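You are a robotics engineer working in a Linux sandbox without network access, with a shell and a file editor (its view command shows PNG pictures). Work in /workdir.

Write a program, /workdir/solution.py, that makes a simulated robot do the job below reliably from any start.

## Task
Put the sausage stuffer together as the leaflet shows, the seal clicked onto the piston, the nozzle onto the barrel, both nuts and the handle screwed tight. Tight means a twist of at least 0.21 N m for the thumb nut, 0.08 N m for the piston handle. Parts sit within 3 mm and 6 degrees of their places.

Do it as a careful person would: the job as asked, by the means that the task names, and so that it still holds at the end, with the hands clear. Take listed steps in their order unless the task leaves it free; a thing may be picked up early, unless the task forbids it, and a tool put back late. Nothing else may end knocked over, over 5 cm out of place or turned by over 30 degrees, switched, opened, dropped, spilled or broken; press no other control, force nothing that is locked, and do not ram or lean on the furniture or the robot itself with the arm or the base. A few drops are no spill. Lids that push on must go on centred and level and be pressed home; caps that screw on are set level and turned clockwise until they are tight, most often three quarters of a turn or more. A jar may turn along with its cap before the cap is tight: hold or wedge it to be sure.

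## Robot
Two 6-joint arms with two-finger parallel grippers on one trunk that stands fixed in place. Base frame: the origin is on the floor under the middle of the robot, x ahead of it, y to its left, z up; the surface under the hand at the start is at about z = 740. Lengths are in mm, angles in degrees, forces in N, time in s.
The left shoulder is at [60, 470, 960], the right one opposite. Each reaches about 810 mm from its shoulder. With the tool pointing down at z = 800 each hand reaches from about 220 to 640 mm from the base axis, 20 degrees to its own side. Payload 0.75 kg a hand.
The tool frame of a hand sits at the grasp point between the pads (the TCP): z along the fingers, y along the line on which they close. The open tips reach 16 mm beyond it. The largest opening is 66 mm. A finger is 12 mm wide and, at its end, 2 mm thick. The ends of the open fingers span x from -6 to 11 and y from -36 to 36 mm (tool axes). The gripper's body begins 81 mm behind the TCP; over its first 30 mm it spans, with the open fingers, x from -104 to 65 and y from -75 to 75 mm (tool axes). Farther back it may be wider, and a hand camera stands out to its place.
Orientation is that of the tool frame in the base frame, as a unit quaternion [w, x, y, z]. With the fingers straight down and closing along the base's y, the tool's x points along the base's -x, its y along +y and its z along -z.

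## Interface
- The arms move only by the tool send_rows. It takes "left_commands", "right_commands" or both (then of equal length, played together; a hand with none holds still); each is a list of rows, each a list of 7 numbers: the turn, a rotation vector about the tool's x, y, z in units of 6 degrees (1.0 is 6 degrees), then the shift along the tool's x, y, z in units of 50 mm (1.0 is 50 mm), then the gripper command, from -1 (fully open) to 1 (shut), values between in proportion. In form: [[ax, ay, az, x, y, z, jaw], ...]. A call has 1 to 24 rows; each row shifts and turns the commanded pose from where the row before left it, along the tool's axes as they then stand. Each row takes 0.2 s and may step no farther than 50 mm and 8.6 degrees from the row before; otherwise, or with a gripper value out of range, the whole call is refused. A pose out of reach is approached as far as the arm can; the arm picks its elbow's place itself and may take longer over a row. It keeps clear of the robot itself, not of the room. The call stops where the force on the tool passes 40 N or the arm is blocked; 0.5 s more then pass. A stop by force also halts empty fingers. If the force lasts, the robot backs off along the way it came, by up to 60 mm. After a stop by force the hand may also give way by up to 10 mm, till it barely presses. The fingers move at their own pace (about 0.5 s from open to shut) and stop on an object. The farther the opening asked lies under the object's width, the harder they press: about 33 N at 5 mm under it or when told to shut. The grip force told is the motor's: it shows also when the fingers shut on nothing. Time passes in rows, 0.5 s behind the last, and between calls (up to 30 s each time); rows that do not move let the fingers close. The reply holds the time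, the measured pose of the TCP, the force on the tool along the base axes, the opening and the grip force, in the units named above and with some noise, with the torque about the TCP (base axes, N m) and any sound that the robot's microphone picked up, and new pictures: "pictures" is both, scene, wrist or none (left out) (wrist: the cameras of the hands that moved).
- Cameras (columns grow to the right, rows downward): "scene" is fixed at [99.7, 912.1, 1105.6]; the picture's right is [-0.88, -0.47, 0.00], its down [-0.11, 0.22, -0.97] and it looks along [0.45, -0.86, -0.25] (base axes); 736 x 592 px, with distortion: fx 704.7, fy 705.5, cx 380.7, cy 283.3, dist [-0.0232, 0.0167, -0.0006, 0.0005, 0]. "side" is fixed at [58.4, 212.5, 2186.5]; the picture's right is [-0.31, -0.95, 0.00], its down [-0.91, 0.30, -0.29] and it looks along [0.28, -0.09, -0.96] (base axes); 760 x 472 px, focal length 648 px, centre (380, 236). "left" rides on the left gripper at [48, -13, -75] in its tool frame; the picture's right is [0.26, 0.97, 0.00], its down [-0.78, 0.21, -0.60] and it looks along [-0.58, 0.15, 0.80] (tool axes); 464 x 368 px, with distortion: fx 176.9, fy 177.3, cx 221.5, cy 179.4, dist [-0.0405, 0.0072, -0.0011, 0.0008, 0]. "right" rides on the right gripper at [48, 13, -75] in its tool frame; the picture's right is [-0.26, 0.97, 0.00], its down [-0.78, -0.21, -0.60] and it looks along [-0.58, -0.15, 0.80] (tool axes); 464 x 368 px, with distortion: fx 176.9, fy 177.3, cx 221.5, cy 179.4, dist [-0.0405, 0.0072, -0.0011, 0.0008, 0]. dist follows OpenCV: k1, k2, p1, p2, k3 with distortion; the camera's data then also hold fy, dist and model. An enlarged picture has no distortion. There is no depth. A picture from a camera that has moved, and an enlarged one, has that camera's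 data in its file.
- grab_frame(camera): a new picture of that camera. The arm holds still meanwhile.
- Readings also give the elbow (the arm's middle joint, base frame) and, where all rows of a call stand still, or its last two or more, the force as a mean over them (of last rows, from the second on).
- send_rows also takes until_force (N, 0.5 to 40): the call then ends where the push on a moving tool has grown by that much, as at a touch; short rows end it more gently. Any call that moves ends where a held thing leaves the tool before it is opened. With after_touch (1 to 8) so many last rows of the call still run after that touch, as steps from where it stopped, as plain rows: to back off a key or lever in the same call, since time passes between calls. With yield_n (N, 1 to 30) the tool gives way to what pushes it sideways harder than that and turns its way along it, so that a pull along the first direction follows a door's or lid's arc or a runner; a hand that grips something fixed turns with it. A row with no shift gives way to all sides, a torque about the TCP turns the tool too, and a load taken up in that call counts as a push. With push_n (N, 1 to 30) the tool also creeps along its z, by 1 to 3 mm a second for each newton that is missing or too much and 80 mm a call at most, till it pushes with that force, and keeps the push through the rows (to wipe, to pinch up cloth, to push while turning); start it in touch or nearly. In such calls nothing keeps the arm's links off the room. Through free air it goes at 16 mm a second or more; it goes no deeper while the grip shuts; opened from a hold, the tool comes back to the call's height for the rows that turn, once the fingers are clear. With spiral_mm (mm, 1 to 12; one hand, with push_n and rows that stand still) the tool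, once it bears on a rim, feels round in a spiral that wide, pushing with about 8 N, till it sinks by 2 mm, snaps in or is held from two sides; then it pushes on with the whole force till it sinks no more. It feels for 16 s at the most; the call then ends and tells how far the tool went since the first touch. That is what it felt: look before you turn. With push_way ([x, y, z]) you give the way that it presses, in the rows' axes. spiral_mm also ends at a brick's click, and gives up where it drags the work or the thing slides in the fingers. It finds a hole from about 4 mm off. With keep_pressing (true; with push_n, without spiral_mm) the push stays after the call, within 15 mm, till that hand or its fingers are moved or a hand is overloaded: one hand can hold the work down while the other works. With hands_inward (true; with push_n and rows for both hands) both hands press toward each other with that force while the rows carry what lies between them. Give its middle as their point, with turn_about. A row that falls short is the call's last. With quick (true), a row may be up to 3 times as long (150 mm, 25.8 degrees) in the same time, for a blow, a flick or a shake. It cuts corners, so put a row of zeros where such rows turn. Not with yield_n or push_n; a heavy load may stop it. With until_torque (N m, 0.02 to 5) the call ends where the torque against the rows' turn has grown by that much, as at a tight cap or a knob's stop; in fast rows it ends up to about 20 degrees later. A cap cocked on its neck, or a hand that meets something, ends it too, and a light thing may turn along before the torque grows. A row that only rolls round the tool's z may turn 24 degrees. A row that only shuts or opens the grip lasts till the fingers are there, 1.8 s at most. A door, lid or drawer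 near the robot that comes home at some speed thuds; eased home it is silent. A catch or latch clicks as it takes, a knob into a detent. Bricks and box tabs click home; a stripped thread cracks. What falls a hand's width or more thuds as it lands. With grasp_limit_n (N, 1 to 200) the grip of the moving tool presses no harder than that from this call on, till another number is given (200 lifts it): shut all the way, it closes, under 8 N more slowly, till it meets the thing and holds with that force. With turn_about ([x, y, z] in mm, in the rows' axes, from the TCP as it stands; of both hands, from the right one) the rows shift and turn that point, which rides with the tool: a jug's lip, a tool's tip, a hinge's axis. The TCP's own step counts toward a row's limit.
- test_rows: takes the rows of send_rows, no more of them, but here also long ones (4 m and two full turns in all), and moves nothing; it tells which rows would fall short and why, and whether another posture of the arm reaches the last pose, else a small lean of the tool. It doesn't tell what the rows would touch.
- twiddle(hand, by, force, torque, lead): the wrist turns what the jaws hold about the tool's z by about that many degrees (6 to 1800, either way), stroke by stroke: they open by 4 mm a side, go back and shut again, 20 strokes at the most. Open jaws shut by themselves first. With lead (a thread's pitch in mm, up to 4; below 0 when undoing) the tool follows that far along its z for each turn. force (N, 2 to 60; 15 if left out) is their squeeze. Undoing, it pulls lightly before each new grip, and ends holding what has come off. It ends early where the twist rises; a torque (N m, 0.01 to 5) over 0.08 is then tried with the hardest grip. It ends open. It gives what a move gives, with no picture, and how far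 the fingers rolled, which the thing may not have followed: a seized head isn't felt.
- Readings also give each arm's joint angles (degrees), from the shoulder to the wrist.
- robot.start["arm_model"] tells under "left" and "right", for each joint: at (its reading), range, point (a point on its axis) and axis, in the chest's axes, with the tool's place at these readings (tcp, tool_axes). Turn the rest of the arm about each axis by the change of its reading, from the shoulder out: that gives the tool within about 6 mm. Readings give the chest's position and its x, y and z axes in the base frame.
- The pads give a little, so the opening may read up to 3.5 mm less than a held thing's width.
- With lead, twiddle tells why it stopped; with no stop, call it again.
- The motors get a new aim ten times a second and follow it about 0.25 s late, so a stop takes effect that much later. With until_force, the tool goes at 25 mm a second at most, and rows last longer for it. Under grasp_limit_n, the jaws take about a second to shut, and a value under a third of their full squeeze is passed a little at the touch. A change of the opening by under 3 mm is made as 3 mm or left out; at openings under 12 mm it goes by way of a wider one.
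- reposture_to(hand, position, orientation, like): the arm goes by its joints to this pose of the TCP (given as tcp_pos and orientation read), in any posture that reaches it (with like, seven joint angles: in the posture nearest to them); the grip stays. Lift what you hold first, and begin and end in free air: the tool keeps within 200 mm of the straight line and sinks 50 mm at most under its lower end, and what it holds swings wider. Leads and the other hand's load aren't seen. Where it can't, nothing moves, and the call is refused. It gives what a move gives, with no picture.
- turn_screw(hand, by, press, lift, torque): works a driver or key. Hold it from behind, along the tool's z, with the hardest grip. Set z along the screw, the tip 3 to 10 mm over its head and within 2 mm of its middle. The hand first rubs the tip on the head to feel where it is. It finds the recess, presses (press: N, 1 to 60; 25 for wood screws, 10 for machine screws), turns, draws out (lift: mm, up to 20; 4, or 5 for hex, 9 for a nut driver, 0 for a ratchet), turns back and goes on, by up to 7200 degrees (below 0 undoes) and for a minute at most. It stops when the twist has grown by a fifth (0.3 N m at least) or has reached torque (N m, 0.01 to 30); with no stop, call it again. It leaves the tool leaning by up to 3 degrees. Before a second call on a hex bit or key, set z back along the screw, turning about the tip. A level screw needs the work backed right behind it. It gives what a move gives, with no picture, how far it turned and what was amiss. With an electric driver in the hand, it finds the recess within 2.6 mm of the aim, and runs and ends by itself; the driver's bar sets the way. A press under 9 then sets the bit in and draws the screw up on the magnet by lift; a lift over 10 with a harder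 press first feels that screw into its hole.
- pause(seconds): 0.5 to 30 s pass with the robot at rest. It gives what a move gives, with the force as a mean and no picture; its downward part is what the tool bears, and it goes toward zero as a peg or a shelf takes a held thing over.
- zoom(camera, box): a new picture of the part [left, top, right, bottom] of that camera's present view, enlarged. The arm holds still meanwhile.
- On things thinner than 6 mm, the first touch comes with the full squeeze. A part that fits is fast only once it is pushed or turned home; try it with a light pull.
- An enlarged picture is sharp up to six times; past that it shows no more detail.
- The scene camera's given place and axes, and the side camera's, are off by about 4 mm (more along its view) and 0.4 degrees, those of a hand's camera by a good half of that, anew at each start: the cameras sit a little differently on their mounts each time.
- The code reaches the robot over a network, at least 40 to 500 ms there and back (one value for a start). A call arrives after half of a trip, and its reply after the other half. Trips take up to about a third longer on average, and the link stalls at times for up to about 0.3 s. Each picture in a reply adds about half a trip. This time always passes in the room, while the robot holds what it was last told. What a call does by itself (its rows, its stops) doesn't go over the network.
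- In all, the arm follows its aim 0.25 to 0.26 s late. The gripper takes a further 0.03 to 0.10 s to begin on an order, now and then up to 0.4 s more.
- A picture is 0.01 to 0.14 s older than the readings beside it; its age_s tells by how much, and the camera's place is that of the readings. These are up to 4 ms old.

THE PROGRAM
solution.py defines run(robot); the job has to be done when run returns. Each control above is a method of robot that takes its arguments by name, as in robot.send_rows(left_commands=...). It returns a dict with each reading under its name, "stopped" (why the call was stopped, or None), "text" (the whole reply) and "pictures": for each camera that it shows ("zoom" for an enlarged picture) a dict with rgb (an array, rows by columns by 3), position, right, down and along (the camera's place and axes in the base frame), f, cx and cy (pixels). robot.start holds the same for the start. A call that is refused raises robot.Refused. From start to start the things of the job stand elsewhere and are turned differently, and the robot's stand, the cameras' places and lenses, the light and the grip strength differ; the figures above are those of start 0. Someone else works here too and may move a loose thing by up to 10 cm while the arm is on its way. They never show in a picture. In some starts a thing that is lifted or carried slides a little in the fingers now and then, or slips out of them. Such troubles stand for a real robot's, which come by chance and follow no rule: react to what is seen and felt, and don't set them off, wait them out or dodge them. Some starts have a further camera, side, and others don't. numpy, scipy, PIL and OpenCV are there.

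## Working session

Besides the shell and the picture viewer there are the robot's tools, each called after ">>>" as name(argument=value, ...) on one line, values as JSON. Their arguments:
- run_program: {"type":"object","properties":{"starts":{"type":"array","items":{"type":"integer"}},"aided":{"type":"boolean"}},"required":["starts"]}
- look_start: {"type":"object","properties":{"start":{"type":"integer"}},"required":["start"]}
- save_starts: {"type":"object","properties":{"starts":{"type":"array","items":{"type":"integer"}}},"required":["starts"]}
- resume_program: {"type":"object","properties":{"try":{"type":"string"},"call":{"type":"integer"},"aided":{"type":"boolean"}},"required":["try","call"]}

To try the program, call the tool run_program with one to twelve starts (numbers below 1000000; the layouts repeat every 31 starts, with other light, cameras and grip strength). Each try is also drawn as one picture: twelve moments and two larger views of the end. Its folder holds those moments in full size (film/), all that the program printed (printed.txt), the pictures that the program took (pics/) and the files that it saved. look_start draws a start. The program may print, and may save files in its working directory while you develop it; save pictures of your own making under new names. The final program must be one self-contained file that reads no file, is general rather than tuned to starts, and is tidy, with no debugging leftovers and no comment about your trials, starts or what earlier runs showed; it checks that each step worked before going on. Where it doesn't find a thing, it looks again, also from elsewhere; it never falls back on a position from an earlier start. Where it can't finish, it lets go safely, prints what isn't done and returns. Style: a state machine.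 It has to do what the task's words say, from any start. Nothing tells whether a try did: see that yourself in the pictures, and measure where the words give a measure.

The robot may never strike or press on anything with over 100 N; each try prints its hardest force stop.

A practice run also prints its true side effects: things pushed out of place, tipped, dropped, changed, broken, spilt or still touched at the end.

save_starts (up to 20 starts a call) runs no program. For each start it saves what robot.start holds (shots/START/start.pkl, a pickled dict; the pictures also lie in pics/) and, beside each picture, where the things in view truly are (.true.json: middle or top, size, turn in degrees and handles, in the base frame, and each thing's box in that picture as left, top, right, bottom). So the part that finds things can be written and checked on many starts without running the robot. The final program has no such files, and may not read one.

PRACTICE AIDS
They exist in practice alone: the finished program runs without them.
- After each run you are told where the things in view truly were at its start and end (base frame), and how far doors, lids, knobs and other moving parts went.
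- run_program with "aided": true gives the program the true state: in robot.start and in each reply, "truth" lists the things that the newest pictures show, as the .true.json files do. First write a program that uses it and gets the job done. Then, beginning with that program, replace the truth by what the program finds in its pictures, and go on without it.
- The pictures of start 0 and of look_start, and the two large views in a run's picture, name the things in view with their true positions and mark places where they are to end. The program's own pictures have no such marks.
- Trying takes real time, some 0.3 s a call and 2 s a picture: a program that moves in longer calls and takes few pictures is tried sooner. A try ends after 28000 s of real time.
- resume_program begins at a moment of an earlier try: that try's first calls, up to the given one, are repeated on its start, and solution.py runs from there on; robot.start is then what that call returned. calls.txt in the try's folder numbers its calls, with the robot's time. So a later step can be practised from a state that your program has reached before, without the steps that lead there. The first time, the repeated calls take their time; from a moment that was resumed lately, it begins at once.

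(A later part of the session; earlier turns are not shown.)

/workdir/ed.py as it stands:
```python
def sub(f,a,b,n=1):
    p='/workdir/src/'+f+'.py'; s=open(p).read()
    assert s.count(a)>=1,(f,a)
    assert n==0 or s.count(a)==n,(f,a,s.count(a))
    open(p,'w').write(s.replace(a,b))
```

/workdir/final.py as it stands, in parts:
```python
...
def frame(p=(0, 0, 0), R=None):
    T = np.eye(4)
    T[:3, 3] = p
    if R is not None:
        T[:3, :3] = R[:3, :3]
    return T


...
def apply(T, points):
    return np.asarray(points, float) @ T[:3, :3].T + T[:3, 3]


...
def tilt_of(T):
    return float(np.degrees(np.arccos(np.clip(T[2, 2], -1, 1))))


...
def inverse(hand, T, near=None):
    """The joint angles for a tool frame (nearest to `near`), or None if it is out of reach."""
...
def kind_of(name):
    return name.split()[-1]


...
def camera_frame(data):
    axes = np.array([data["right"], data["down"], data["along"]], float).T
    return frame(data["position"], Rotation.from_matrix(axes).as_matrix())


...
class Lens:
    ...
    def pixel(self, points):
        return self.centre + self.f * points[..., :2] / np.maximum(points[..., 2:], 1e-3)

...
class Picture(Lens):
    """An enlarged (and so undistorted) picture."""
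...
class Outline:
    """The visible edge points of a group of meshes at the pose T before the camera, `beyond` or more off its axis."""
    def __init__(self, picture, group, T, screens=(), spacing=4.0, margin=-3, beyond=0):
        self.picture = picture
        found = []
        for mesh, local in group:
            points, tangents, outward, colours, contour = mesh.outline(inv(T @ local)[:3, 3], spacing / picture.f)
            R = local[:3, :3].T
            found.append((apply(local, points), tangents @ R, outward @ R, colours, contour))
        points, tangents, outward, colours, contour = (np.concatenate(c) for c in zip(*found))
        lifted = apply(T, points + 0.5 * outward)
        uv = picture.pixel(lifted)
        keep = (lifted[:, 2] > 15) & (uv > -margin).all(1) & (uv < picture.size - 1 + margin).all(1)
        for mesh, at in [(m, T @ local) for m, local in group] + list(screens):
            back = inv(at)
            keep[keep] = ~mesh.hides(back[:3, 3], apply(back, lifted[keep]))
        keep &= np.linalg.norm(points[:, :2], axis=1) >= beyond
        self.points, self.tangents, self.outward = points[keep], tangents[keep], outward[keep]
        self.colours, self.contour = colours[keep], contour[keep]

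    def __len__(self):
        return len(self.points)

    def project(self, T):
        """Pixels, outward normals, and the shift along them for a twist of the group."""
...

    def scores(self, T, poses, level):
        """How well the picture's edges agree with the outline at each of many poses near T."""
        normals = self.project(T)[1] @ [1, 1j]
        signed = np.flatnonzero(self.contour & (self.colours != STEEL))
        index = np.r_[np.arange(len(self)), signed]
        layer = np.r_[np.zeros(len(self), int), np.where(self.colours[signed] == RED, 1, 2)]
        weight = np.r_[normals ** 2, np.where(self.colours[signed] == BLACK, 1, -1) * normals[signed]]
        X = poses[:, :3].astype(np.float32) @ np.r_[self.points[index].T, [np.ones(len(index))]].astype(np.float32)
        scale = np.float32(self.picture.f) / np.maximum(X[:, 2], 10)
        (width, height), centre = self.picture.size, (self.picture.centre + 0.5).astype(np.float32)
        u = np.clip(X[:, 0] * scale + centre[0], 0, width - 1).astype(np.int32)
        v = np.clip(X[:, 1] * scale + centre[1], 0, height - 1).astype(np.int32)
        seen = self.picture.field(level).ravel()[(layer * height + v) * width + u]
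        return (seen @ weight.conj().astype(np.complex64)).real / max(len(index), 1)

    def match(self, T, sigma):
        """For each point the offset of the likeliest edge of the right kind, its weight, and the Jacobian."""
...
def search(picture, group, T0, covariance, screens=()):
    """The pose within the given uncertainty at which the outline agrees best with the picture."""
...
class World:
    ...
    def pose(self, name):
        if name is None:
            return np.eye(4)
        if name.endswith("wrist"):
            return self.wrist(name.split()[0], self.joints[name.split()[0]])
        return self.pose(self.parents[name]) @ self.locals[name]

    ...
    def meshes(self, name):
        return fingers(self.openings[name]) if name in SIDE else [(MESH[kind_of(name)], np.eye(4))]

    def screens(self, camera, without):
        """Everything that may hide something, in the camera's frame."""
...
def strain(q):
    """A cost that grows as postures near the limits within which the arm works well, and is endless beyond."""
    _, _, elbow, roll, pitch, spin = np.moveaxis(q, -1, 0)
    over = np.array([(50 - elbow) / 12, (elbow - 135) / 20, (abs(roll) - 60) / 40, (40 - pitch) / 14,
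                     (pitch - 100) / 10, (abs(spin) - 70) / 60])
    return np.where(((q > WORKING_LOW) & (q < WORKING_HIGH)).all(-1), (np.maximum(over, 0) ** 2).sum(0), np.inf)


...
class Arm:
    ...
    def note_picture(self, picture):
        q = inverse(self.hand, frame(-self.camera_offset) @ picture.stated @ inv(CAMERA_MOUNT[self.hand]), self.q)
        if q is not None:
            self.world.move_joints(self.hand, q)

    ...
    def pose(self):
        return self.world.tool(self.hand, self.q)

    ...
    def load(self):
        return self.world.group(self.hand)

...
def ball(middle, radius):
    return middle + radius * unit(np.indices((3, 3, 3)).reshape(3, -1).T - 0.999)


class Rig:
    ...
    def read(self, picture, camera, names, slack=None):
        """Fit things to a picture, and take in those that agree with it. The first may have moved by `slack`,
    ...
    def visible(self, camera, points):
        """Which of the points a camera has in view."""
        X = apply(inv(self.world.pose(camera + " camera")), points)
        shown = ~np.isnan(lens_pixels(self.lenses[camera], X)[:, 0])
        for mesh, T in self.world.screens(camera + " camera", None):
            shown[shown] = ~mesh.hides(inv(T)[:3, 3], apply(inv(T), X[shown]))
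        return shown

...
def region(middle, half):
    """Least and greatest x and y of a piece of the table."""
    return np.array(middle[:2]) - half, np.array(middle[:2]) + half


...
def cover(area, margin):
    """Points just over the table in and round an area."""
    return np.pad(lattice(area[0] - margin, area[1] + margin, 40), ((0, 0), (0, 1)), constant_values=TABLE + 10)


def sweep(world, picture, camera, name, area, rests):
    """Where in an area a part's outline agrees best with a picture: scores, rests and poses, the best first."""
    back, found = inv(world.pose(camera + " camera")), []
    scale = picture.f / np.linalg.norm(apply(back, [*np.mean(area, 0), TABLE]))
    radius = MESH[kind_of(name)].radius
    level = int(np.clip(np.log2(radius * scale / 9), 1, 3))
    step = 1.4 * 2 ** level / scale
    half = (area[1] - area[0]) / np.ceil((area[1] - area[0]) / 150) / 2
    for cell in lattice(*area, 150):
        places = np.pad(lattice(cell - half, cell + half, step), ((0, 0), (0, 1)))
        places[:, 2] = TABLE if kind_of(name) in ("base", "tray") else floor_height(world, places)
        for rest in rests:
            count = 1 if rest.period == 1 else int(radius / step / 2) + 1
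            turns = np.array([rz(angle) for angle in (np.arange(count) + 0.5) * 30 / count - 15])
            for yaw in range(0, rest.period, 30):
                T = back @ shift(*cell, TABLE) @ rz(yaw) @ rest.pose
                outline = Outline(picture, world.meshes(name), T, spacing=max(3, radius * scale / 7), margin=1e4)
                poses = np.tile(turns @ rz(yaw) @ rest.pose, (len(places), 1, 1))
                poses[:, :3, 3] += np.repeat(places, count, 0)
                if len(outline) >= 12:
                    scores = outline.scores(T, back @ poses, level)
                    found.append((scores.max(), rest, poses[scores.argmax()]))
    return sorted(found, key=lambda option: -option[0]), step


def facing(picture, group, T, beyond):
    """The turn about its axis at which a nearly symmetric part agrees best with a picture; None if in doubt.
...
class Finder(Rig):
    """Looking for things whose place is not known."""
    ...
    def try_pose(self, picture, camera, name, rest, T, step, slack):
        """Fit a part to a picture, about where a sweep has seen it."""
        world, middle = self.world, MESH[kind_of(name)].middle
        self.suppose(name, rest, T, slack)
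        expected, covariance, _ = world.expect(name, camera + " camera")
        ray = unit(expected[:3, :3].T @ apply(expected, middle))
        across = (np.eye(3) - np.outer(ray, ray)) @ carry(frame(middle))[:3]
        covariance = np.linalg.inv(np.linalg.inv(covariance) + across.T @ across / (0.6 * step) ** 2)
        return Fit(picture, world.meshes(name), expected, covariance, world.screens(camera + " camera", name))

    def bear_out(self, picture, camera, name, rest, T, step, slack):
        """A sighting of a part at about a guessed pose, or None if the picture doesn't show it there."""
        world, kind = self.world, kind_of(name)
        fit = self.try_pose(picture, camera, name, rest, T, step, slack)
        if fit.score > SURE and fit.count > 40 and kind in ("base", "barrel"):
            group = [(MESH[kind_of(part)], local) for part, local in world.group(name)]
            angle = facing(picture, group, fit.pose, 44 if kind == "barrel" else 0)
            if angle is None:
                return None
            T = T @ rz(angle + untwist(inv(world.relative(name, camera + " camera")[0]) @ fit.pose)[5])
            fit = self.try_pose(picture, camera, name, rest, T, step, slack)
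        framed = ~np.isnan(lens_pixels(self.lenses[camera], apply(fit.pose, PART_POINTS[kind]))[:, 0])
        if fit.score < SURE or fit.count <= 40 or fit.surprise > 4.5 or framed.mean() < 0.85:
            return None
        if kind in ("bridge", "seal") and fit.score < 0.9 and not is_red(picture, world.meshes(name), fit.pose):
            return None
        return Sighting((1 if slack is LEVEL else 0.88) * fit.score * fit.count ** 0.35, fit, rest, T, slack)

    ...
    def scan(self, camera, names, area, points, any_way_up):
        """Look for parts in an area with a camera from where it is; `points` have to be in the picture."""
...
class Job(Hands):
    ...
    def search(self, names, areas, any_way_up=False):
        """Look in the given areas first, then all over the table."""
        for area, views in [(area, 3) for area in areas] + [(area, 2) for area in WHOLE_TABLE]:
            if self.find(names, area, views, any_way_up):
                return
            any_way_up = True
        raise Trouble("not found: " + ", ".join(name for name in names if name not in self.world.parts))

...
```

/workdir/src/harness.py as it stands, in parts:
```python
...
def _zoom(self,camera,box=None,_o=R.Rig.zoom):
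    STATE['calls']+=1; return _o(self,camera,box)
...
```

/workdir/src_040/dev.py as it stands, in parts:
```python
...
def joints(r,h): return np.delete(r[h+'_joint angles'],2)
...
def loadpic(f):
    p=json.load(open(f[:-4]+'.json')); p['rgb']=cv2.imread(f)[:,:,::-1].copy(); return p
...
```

```bash
cd /workdir && for f in runs/03[89]_*/log.txt runs/04[01]_*/log.txt; do awk -v F=$f '/REACH barrel/{l=$7;c=$5} /gripped/&&l!=""{g=1;next} g&&/pic/{print F,"lean",l,"cost",c,$0; g=0;l=""}' $f; done | grep -v start29 | sort -k3,3n | awk '{print $1,$3,$5,$11,$15,$16,$17,$18,$19,$20}' | cut -c6-
```

```text
038_start4/log.txt 0 0.0 0.98 0.3 -1.5 -0.2 0.1 0.1 -2.4
039_start16/log.txt 0 0.0 0.93 1.6 0.3 -0.5 -0.0 -0.0 -1.7
039_start18/log.txt 0 0.0 0.77 1.0 -0.1 -0.1 -0.1 0.1 0.3
039_start19/log.txt 0 0.1 1.04 -1.4 -1.3 -0.7 -0.0 0.4 -1.4
039_start22/log.txt 0 0.1 0.81 1.2 -0.7 -0.1 0.1 -0.1 3.1
039_start6/log.txt 0 0.4 0.85 1.2 1.3 -0.2 0.3 -0.3 0.2
039_start7/log.txt 0 0.2 0.78 0.6 0.9 0.4 -0.2 -0.2 2.5
039_start9/log.txt 0 0.0 0.83 1.4 -0.2 -0.2 0.1 -0.0 1.8
040_start10/log.txt 0 0.0 0.95 1.3 0.0 0.1 -0.2 -0.0 -1.8
040_start11/log.txt 0 0.0 0.78 -0.1 1.6 -1.1 0.4 0.0 1.3
040_start12/log.txt 0 0.0 0.81 0.5 0.8 0.2 -0.0 -0.0 0.2
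040_start20/log.txt 0 0.0 0.82 1.9 0.8 -0.7 0.2 -0.6 1.0
040_start28/log.txt 0 0.0 0.87 -0.9 1.5 0.2 0.2 0.4 1.3
041_start10/log.txt 0 0.0 0.83 -1.5 1.1 -0.6 0.3 0.5 1.0
041_start11/log.txt 0 0.0 0.76 -1.4 1.0 -1.5 0.4 0.4 0.6
041_start12/log.txt 0 0.0 0.82 0.7 0.1 0.1 -0.1 0.0 0.3
041_start20/log.txt 0 0.0 0.82 1.0 0.1 -0.5 0.1 0.1 0.8
041_start21/log.txt 0 0.0 0.82 0.2 0.7 0.6 -0.2 -0.2 1.3
041_start30/log.txt 0 0.2 0.87 1.0 1.4 -0.8 0.0 0.0 -2.4
038_start0/log.txt 15 0.3 0.77 -3.3 -0.1 -0.8 0.3 0.8 -1.3
038_start1/log.txt 15 0.3 0.88 -2.5 0.7 -0.5 0.5 0.7 -1.4
038_start2/log.txt 15 0.3 0.99 -2.0 -0.9 -0.6 -0.1 0.6 0.1
039_start33/log.txt 15 0.4 0.90 -4.1 0.1 -0.9 -0.4 0.9 1.5
039_start5/log.txt 15 0.3 0.78 -2.5 -0.1 -0.1 0.0 0.5 0.1
039_start8/log.txt 15 0.5 0.97 -2.9 0.2 -0.1 -0.1 0.4 1.9
040_start15/log.txt 15 0.3 0.77 -3.3 0.2 -0.5 0.4 0.9 -2.3
040_start21/log.txt 15 0.3 0.87 -1.6 0.5 0.9 0.2 0.2 0.4
040_start26/log.txt 15 0.3 0.83 -2.6 -1.5 -0.3 -0.5 1.0 0.0
040_start27/log.txt 15 0.3 0.88 -0.0 3.0 1.0 0.5 -0.7 2.4
041_start13/log.txt 15 1.0 0.74 -3.6 -0.7 -0.9 -0.4 1.2 1.0
041_start13/log.txt 15 1.1 0.77 -4.8 0.2 -1.0 -0.3 1.4 0.8
041_start15/log.txt 15 0.3 0.79 -1.7 0.7 -0.6 0.2 0.4 -0.7
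041_start23/log.txt 15 0.3 0.92 -2.1 0.5 -0.6 0.2 0.4 -0.9
041_start23/log.txt 15 0.3 0.92 -3.6 0.8 -0.9 0.5 1.3 -0.6
041_start26/log.txt 15 0.3 0.83 -3.0 -0.8 0.0 -0.4 1.0 0.9
041_start27/log.txt 15 0.3 0.90 0.2 3.5 1.3 0.5 -0.8 2.7
039_start3/log.txt 30 2.5 0.93 -4.1 -3.8 3.6 -3.8 2.3 -1.5
039_start3/log.txt 30 2.6 0.92 -0.8 0.2 1.0 1.2 1.3 0.2
039_start66/log.txt 30 1.8 0.89 0.6 2.8 -0.4 0.8 0.3 -0.9
```

```bash
cd /workdir && cat src/dev.py | head -50; ls runs/041_start30/pics | sed -n 1,6p; ls runs/041_start30/pics | wc -l; grep -c zoom runs/041_start30/calls.txt; ls t*.py | tr '\n' ' '
```

```text
import pickle,time
from kin import *
def pose(r,h):
    q=r[h+'_orientation']; return frame(r[h+'_tcp_pos'],Rotation.from_quat([q[1],q[2],q[3],q[0]]).as_matrix())
def joints(r,h): return np.delete(r[h+'_joint angles'],2)
class A0:
    def __init__(s,robot,h):
        s.r=robot;s.h=h;s.cmd=pose(robot.start,h);s.last=robot.start;s.jaw=-1;s.log=[]
        s.band=np.array([.2,.6,.6,.3,.3,.5])
    @property
    def T(s): return pose(s.last,s.h)
    @property
    def q(s): return inverse(s.h,s.T,joints(s.last,s.h))
    def send(s,Ts,**k):
        for i in range(0,len(Ts),24):
            rows=[]
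            for T in Ts[i:i+24]:
                D=inv(s.cmd)@T; rows.append(list(rotvec(D)/6)+list(D[:3,3]/50)+[s.jaw]); s.cmd=T
            s.last=s.r.send_rows(**{s.h+'_commands':rows},**k)
            s.log.append((s.cmd,{a:b for a,b in s.last.items() if a!='pictures'}))
            if s.last['stopped']: print('STOP',s.last['stopped']); break
        return s.last
    def line(s,T,step=40,still=0,**k):
        d,a=gap(s.cmd,T); n=int(max(d/step,a/8))+1
        return s.send([blend(s.cmd,T,(i+1)/n) for i in range(n)]+[T]*still,**k)
    def settle(s,T,n=4,show=False):
        qs=inverse(s.h,T,s.q)
        for i in range(n):
            q=s.q; c=inverse(s.h,s.cmd,q); e=qs-q; lag=c-q
            if show: print('   ',np.round(s.T[:3,3]-T[:3,3],1),np.round(e,2),np.round(lag,2))
            if gap(s.T,T)[0]<.3 and gap(s.T,T)[1]<.3: break
            tol=np.array([.02,.03,.04,.1,.07,.2])
            new=c.copy()
            for j in range(6):
                if abs(e[j])<tol[j]: continue
                sg=np.sign(e[j])
                new[j]=qs[j]+sg*max(sg*lag[j],.7*s.band[j])
            s.send([forward(s.h,new)]*2)
        if show: print('  =',np.round(s.T[:3,3]-T[:3,3],1),np.round(qs-s.q,2))
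def truth(r): 
    d={}
    for t in r.get('truth',[]): d.setdefault(t['name'],[]).append(t)
    return d
def cam_of(p): return frame(p['position'],np.array([p['right'],p['down'],p['along']]).T)
import json
def loadpic(f):
    p=json.load(open(f[:-4]+'.json')); p['rgb']=cv2.imread(f)[:,:,::-1].copy(); return p
def overlay(pic,items,screens=(),s=2,gain=.75):
    from see import Outline
    im=cv2.resize((255*(pic.rgb[:,:,::-1]/255.)**gain).astype(np.uint8),None,fx=s,fy=s,interpolation=cv2.INTER_CUBIC)
000_left.json
000_left.png
000_right.json
000_right.png
000_scene.json
000_scene.png
576
284
t1.py t10.py t11.py t12.py t13.py t14.py t15.py t16.py t17.py t18.py t19.py t2.py t20.py t21.py t22.py t23.py t24.py t25.py t26.py t27.py t28.py t3.py t30.py t4.py t5.py t6.py t7.py t8.py t9.py 
```

```bash
cd /workdir && cat t26.py | head -70; ls runs/041_start30/pics | grep png | sed -n 60,75p; grep -n zoom runs/041_start30/calls.txt | sed -n 55,75p; cat runs/041_start30/pics/$(ls runs/041_start30/pics | grep json | sed -n 70p)
```

```text
exec(open('/workdir/t18.py').read().split("if __name__")[0])
for k,v in RESTS.items(): print(k,[np.round(r.pose[:3,3],1) for r in v])
import glob
j=ld('039_start33/state_425'); W=j.world; W.screwing=None
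cam='right'
for f in ('431','436','441','447'):
    d=loadpic('/workdir/runs/039_start33/pics/%s_zoom.png'%f); print(f,d['f'],np.round(d['position']))
179_zoom.png
180_zoom.png
181_zoom.png
184_zoom.png
185_zoom.png
186_zoom.png
189_zoom.png
190_zoom.png
191_zoom.png
194_zoom.png
195_zoom.png
196_zoom.png
198_zoom.png
199_zoom.png
200_zoom.png
204_zoom.png
148:148 260.7 s zoom
151:151 269.4 s zoom
152:152 270.2 s zoom
153:153 270.9 s zoom
155:155 276.1 s zoom
156:156 276.9 s zoom
157:157 277.7 s zoom
160:160 287.4 s zoom
161:161 288.4 s zoom
162:162 289.1 s zoom
164:164 293.3 s zoom
165:165 294.3 s zoom
166:166 295.6 s zoom
168:168 299.6 s zoom
169:169 300.5 s zoom
170:170 301.4 s zoom
173:173 312.2 s zoom
174:174 313.3 s zoom
175:175 313.9 s zoom
178:178 323.1 s zoom
179:179 324.1 s zoom
{"position": [389.3, -167.9, 1096.1], "right": [-0.9411, 0.3369, -0.0271], "down": [0.2579, 0.7676, 0.5867], "along": [0.2185, 0.5452, -0.8093], "f": 579.0, "cx": 382.3, "cy": 485.5, "age_s": 0.075}
```

```bash
cd /workdir && cat > t31.py <<'E'
# offline replay of scan() on overview pictures taken after drops
exec(open('/workdir/t18.py').read().split("if __name__")[0])
import glob,re,json,harness as H
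H.say=lambda *a: None
F.sweep=F.sweep.__defaults__[0]; F.Finder.try_pose=F.Finder.try_pose.__defaults__[0]; F.facing=F.facing.__defaults__[0]
class Fake:
    def __init__(s,job,cam,d): s.job,s.cam,s.d,s.n=job,cam,d,0
    def zoom(s,camera,box):
        d=s.d; s.n+=1
        if s.n==1: return {'pictures':{'zoom':d}}
        L=s.job.lenses[camera]; K=np.array([[L['f'],0,L['cx']],[0,L['f'],L['cy']],[0,0,1.]])
        c=cv2.undistortPoints(np.array([[[box[0],(box[1]+box[3])/2]],[[box[2],(box[1]+box[3])/2]],[[(box[0]+box[2])/2,(box[1]+box[3])/2]]],float),K,np.array(L.get('dist',[0,0,0,0,0]),float))[:,0]
        h,w=d['rgb'].shape[:2]; f=w/(c[1,0]-c[0,0]); cx,cy=w/2-f*c[2,0],h/2-f*c[2,1]; k=f/d['f']
        rgb=cv2.warpAffine(d['rgb'],np.array([[k,0,cx-k*d['cx']],[0,k,cy-k*d['cy']]]),(w,h),flags=cv2.INTER_CUBIC,borderMode=cv2.BORDER_REPLICATE)
        return {'pictures':{'zoom':{**d,'rgb':rgb,'f':f,'cx':cx,'cy':cy}}}
def cases():
    out=[]
    for run in sorted(glob.glob('/workdir/runs/04[1-9]_start*')):
        L=open(run+'/log.txt').read().split('\n')
        for i,l in enumerate(L):
            m=re.match(r"TROUBLE \w+ Dropped\('the (.*?) (was let|slipped).* call (\d+)",l)
            if not m: continue
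            name,c0=m[1],int(m[3]); rec=[j for j in range(i,len(L)) if L[j].startswith(' RECOVERED')]
            if not rec: continue
            p=re.search(name+r'\((\S+) (\S+) (\S+) \| yaw (\S+) tilt (\S+)\)',L[rec[0]]); c1=int(L[rec[0]+1].split()[1])
            if not p: continue
            p=np.array([float(x) for x in p.groups()])
            if run.endswith('041_start30'): p=np.array([np.nan,415,318,0,90])
            out.append((run,name,c0,c1,p))
    return out
if __name__=='__main__':
  for run,name,c0,c1,p in cases():
    if sys.argv[1:] and kind_of(name) not in sys.argv[1:]: continue
    res=[]; calls=open(run+'/calls.txt').read().split('\n'); k=kind_of(name)
    for c in range(c0,min(c1,c0+70)):
        f=run+'/pics/%03d_zoom.png'%c
        if not os.path.exists(f) or 'zoom' in calls[c-2]: continue
        d=loadpic(f)
        if d['f']>600 or d['position'][2]<1000 or d['rgb'].shape[1]>700: continue
        job=pickle.load(open(run+'/state_%d.pkl'%c0,'rb'))[0]; W=job.world
        def res_of(h):
            q=inverse(h,frame(-job.arms[h].camera_offset)@camera_frame(d)@inv(CAMERA_MOUNT[h])); return 1e9 if q is None else strain(q)+abs(d['position'][1]-300*SIDE[h])/1e4
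        cam=min(SIDE,key=res_of)
        for h in SIDE: W.joints[h]=inverse(h,HOME[h]); W.openings[h]=10.
        job.arms[cam].q=inverse(cam,frame(-job.arms[cam].camera_offset)@camera_frame(d)@inv(CAMERA_MOUNT[cam])); job.arms[cam].note_picture(Picture(d))
        mid=np.array([*p[1:3],780]) if np.isnan(p[0]) else p[:3]+[0,0,MESH[k].middle[2]*(p[4]<45)]
        pts=ball(mid,MESH[k].radius*.7); uv=Picture(d).pixel(apply(inv(W.pose(cam+' camera')),pts))
        vis=(job.visible(cam,pts)&(uv>0).all(1)&(uv<d['rgb'].shape[1::-1]).all(1)).mean()
        job.robot=Fake(job,cam,d); area=region(mid if vis>.6 else W.locals[name][:3,3],(140,140))
        job.scan(cam,[name],area,cover(area,20),True)
        if name in W.parts:
            e=np.linalg.norm(apply(W.pose(name),MESH[k].middle)[:2]-mid[:2]); r='ok' if e<(25 if p[4]<20 or np.isnan(p[0]) else 60) or k=='nozzle' and e<60 else 'FALSE%.0f'%e
            r+='/t%.0f'%tilt_of(W.pose(name))
        else: r='-' if vis<.6 else 'MISS'
        res.append('%d%s v%.1f %s'%(c,cam[0],vis,r))
    print(run[-11:],name,'|',', '.join(res),flush=True)
E
time python3 t31.py barrel
```

```text
041_start13 barrel | 
041_start23 barrel | 120l v0.5 -, 138r v0.0 -, 148l v0.7 MISS
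041_start30 barrel | 155l v0.0 -
real	0m6.576s
user	0m12.072s
sys	0m0.566s
```

```bash
cd /workdir && sed -i "s|'/pics/%03d_zoom.png'%c|'/pics/%03d_zoom.png'%(c+1)|" t31.py && time python3 t31.py
```

```text
041_start11 nozzle | 
041_start11 bridge | 386r v0.1 -
041_start12 seal | 
041_start12 seal | 
041_start12 bridge | 371r v0.0 -, 374r v0.0 -, 376r v0.0 -
041_start13 barrel | 
041_start13 second nut | 
041_start13 second nut | 
041_start15 piston | 
041_start15 bridge | 339r v0.9 MISS, 341r v0.3 -
041_start20 first nut | 350r v0.0 -
041_start20 second nut | 
041_start21 bridge | 246r v0.9 MISS
041_start21 handle | 
041_start23 barrel | 115l v0.4 -, 119l v0.5 -, 120l v0.2 -, 133r v0.1 -, 137r v0.0 -, 143l v0.7 MISS, 147l v0.7 MISS, 148l v0.3 -, 158r v0.0 -
041_start23 bridge | 423r v1.0 FALSE40/t0, 426r v1.0 FALSE43/t0
041_start26 seal | 
041_start26 bridge | 323r v0.0 -, 326r v0.0 -, 328r v0.0 -
041_start27 seal | 
041_start27 second nut | 
041_start30 barrel | 178l v1.0 MISS, 183l v1.0 MISS, 197r v0.0 -, 203l v0.6 -
real	0m25.118s
user	0m48.483s
sys	0m0.439s
```

```bash
cd /workdir && python3 - <<'E'
s=open('t31.py').read()
s=s.replace("out.append((run,name,c0,c1,p))","sw=[(x[1],int(x[2])) for x in [re.search(r'sweep (\\w+) '+name+r' f=(\\d+) step \\S+ (\\S+)s',l) for l in L[i:rec[0]]] if x and int(x[2])<420]\n            out.append((run,name,c0,c1,p,sw))")
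s=s.replace("for run,name,c0,c1,p in cases():","for run,name,c0,c1,p,sw in cases():")
a=s.index("    for c in range(c0,min"); b=s.index("        for h in SIDE: W.joints")
s=s[:a]+'''    files=[f for f in sorted(glob.glob(run+'/pics/*_zoom.json')) if int(f.split('/')[-1][:-10])>=c0]
    for cam,ff in sw[:14]:
        while files and abs(json.load(open(files[0]))['f']-ff)>.6: files.pop(0)
        if not files: break
        f=files.pop(0); c=int(f.split('/')[-1][:-10]); d=loadpic(f[:-5]+'.png')
        job=pickle.load(open(run+'/state_%d.pkl'%c0,'rb'))[0]; W=job.world
'''+s[b:]
open('t31.py','w').write(s)
E
time python3 t31.py
```

```text
041_start11 nozzle | 150r v0.6 ok/t6
041_start11 bridge | 430r v0.5 ok/t0
041_start12 seal | 174l v0.7 ok/t0
041_start12 seal | 207r v0.0 -, 211r v0.0 -, 213r v0.0 -, 217l v1.0 ok/t0, 219l v1.0 MISS, 221l v1.0 ok/t0
041_start12 bridge | 423l v0.5 -
041_start13 barrel | 
041_start13 second nut | 520r v1.0 ok/t0
041_start13 second nut | 543r v1.0 ok/t0
041_start15 piston | 308r v0.6 -
041_start15 bridge | 387r v0.7 ok/t0
041_start20 first nut | 
041_start20 second nut | 544l v1.0 ok/t0
041_start21 bridge | 287r v0.6 -, 291r v0.6 ok/t0
041_start21 handle | 
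041_start23 barrel | 116l v0.4 -, 120l v0.5 -, 127l v0.4 -, 134r v0.1 -, 138r v0.0 -, 144l v0.7 MISS, 148l v0.7 MISS, 154r v0.0 -, 159r v0.0 -, 165l v0.0 -, 170l v1.0 MISS, 176r v0.0 -, 181r v0.0 -, 189r v0.0 -
041_start23 bridge | 476r v0.6 ok/t0
041_start26 seal | 214r v0.9 MISS
041_start26 bridge | 368r v0.6 ok/t0
041_start27 seal | 194r v0.1 ok/t0
041_start27 second nut | 532r v0.3 -, 538r v0.3 -, 543r v1.0 MISS, 548l v0.3 -, 552l v0.0 -, 556l v0.0 -, 561l v0.0 -, 566r v0.6 MISS, 570r v1.0 ok/t0
041_start30 barrel | 179l v1.0 MISS, 184l v1.0 MISS, 189r v0.1 -, 194r v0.1 -, 198r v0.0 -, 204l v0.6 -, 209l v0.6 -, 215r v0.0 -, 219r v0.0 -, 225l v0.0 -, 230l v0.9 MISS, 237r v0.0 -, 241r v0.0 -, 250r v0.0 -
real	0m52.700s
user	1m42.797s
sys	0m1.268s
```

```bash
cd /workdir && cat > e1.py <<'E'
from ed import sub
sub('see','''        self.colours, self.contour = colours[keep], contour[keep]

''','''        self.colours, self.contour = colours[keep], contour[keep]
        self.shares = np.ones(len(self))

''')
sub('see','''    def scores(self, T, poses, level):
''','''    def even(self, T, reach):
        """Let edges that lie within `reach` pixels of each other count as one."""
        uv = self.project(T)[0] @ [1, 1j]
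        self.shares = 1 / np.exp(-abs(uv[:, None] - uv) ** 2 / reach ** 2).sum(1)
        return self

    def scores(self, T, poses, level):
''')
sub('see','''        return (seen @ weight.conj().astype(np.complex64)).real / max(len(index), 1)
''','''        shares = self.shares[index] / max(self.shares[index].sum(), 1e-6)
        return (seen @ (shares * weight.conj()).astype(np.complex64)).real
''')
sub('find','''                    scores = outline.scores(T, back @ poses, level)
''','''                    scores = outline.even(T, 2.5 * 2 ** level).scores(T, back @ poses, level)
''')
sub('find','''        if fit.score > SURE and fit.count > 40 and kind in ("base", "barrel"):
''','''        if fit.score > SURE and fit.count > 40 and kind in ("base", "barrel"):
''')
sub('find','''        return Fit(picture, world.meshes(name), expected, covariance, world.screens(camera + " camera", name))
''','''        screens = world.screens(camera + " camera", name)
        fit = Fit(picture, world.meshes(name), expected, covariance, screens)
        if fit.count:
            outline = Outline(picture, world.meshes(name), fit.pose, screens).even(fit.pose, 6)
            fit.score = float(outline.scores(fit.pose, fit.pose[None], 0)[0])
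        return fit
''')
E
python3 e1.py; time python3 t31.py
```

```text
041_start11 nozzle | 150r v0.6 ok/t6
041_start11 bridge | 430r v0.5 ok/t0
041_start12 seal | 174l v0.7 ok/t0
041_start12 seal | 207r v0.0 -, 211r v0.0 -, 213r v0.0 -, 217l v1.0 ok/t0, 219l v1.0 MISS, 221l v1.0 ok/t0
041_start12 bridge | 423l v0.5 -
041_start13 barrel | 
041_start13 second nut | 520r v1.0 ok/t0
041_start13 second nut | 543r v1.0 ok/t0
041_start15 piston | 308r v0.6 FALSE109/t100
041_start15 bridge | 387r v0.7 ok/t0
041_start20 first nut | 
041_start20 second nut | 544l v1.0 ok/t0
041_start21 bridge | 287r v0.6 ok/t9, 291r v0.6 ok/t0
041_start21 handle | 
041_start23 barrel | 116l v0.4 -, 120l v0.5 -, 127l v0.4 -, 134r v0.1 -, 138r v0.0 -, 144l v0.7 MISS, 148l v0.7 MISS, 154r v0.0 -, 159r v0.0 -, 165l v0.0 -, 170l v1.0 MISS, 176r v0.0 -, 181r v0.0 -, 189r v0.0 -
041_start23 bridge | 476r v0.6 ok/t0
041_start26 seal | 214r v0.9 MISS
041_start26 bridge | 368r v0.6 ok/t0
041_start27 seal | 194r v0.1 ok/t0
041_start27 second nut | 532r v0.3 -, 538r v0.3 -, 543r v1.0 MISS, 548l v0.3 -, 552l v0.0 -, 556l v0.0 -, 561l v0.0 -, 566r v0.6 MISS, 570r v1.0 ok/t0
041_start30 barrel | 179l v1.0 MISS, 184l v1.0 MISS, 189r v0.1 -, 194r v0.1 -, 198r v0.0 -, 204l v0.6 -, 209l v0.6 -, 215r v0.0 -, 219r v0.0 -, 225l v0.0 -, 230l v0.9 ok/t85, 237r v0.0 -, 241r v0.0 -, 250r v0.0 -
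real	1m15.053s
user	2m25.091s
sys	0m1.342s
```

```bash
cd /workdir && python3 - <<'E'
s=open('t31.py').read()
s=s.replace("H.say=lambda *a: None\nF.sweep","ONLY=[a for a in sys.argv[1:] if ':' in a]; sys.argv=[a for a in sys.argv if ':' not in a]\nH.say=print if ONLY else lambda *a: None\nif not ONLY: F.sweep")
s=s.replace("        job=pickle.load(open(run+'/state_%d.pkl'%c0","        if ONLY and '%s:%d'%(run.split('start')[1],c) not in ONLY: continue\n        job=pickle.load(open(run+'/state_%d.pkl'%c0")
s=s.replace("    print(run[-11:],name","    if res: print(run[-11:],name")
open('t31.py','w').write(s)
E
python3 t31.py 30:179 30:184 23:170 15:308 26:214 27:543 | grep -v 'score 0\.[0-4]' | cut -c1-160
```

```text
  pic 1 sweep right piston f=295 step 14.9 0.1s: 1.61 (265 -226); 1.42 (457 -240); 1.33 (472 -202)
  pic 2 sweep right piston f=540 step 8.3 0.1s: 1.38 (468 -212); 1.25 (273 -235); 0.69 (440 -181)
  pic 9 sweep right piston f=538 step 8.2 0.1s: 1.02 (356 -218); 0.56 (356 -394); 0.53 (411 -212)
041_start15 piston | 308r v0.6 -
  pic 14 sweep left barrel f=260 step 7.9 0.8s: 1.62 (417 351); 1.48 (414 350); 0.97 (478 399)
  pic 15 sweep left barrel f=548 step 7.5 0.1s: 2.36 (414 348); 2.04 (415 348); 1.36 (470 370)
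  pic 16 try left barrel tilt0 level f=548 score 0.96 n444 s1.2 (414.7 348.2 743.5 | yaw 98.7 tilt 0.3)
  facing None
  pic 17 try left barrel tilt0 lean f=548 score 0.98 n444 s0.8 (414.3 349.7 743.5 | yaw 98.2 tilt 0.6)
  facing None
  pic 20 try left barrel tilt0 level f=548 score 1.07 n392 s1.2 (414.5 349.6 743.5 | yaw 178.3 tilt 0.5)
  facing None
  pic 21 try left barrel tilt0 lean f=548 score 1.02 n393 s0.5 (412.7 350.5 743.2 | yaw 179.6 tilt 1.4)
  facing None
  pic 22 try left barrel tilt0 level f=548 score 1.04 n406 s1.2 (414.5 349.7 743.5 | yaw 154.9 tilt 0.5)
  facing None
  pic 23 try left barrel tilt0 lean f=548 score 0.97 n408 s0.7 (416.4 348.2 743.8 | yaw 157.1 tilt 0.9)
  facing None
  pic 28 sweep left barrel f=537 step 7.7 0.1s: 2.31 (413 347); 2.03 (415 348); 1.35 (470 369)
  pic 31 try left barrel tilt0 level f=537 score 0.92 n456 s1.8 (414.5 349.6 743.5 | yaw -62.2 tilt 0.5)
  facing None
  pic 32 try left barrel tilt0 lean f=537 score 0.91 n446 s1.2 (414.0 347.8 743.4 | yaw -62.4 tilt 0.6)
  facing None
  pic 33 try left barrel tilt0 level f=537 score 1.05 n392 s0.9 (414.8 348.1 743.5 | yaw -152.0 tilt 0.3)
  facing None
  pic 34 try left barrel tilt0 lean f=537 score 1.07 n390 s0.7 (413.8 349.7 743.4 | yaw -154.1 tilt 0.7)
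  facing None
  pic 35 try left barrel tilt0 level f=537 score 1.05 n383 s1.4 (414.5 349.7 743.5 | yaw 176.8 tilt 0.5)
  facing None
  pic 36 try left barrel tilt0 lean f=537 score 1.03 n390 s0.6 (413.0 350.4 743.2 | yaw 177.7 tilt 1.3)
  facing None
  pic 40 try left barrel tilt180 lean f=537 score 0.50 n271 s1.4 (415.1 346.1 854.8 | yaw -179.6 tilt 175.0)
041_start23 barrel | 170l v1.0 MISS
  pic 41 sweep right seal f=339 step 5.3 0.1s: 0.53 (449 -388); 0.50 (526 -424); 0.28 (589 -377)
041_start26 seal | 214r v0.9 MISS
  pic 46 sweep right second nut f=403 step 2.8 2.7s: 0.69 (511 -499); 0.61 (374 -281); 0.61 (593 -249)
  pic 47 sweep right second nut f=1064 step 2.6 0.1s: 1.01 (511 -499)
  pic 54 sweep right second nut f=1034 step 2.0 0.1s: 0.82 (363 -281)
041_start27 second nut | 543r v1.0 MISS
  pic 61 sweep left barrel f=293 step 7.7 1.0s: 1.34 (411 250); 1.21 (425 360); 1.00 (425 292)
  pic 62 sweep left barrel f=558 step 8.0 0.2s: 2.03 (424 256); 1.95 (420 365); 1.75 (422 289)
  pic 83 sweep left barrel f=598 step 7.4 0.2s: 2.08 (420 256); 1.97 (420 365); 1.79 (422 289)
  pic 100 sweep left barrel f=307 step 7.2 1.0s: 1.34 (444 357); 1.22 (437 260); 1.11 (393 363)
  pic 101 sweep left barrel f=733 step 6.2 0.2s: 2.03 (437 256); 1.99 (444 360); 1.56 (383 334)
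  pic 114 sweep left barrel f=597 step 7.4 0.2s: 2.12 (419 253); 2.07 (437 360); 1.52 (383 335)
  pic 117 try left barrel tilt89 level f=597 score 0.55 n270 s0.8 (391.3 365.8 780.9 | yaw -1.6 tilt 88.7)
  pic 118 try left barrel tilt89 lean f=597 score 0.56 n275 s1.6 (389.6 367.0 786.4 | yaw 3.1 tilt 95.0)
  facing None
  pic 124 try left barrel tilt89 lean f=597 score 0.52 n194 s2.5 (443.6 358.8 780.2 | yaw -7.2 tilt 84.6)
041_start30 barrel | 179l v1.0 MISS, 184l v1.0 MISS
```

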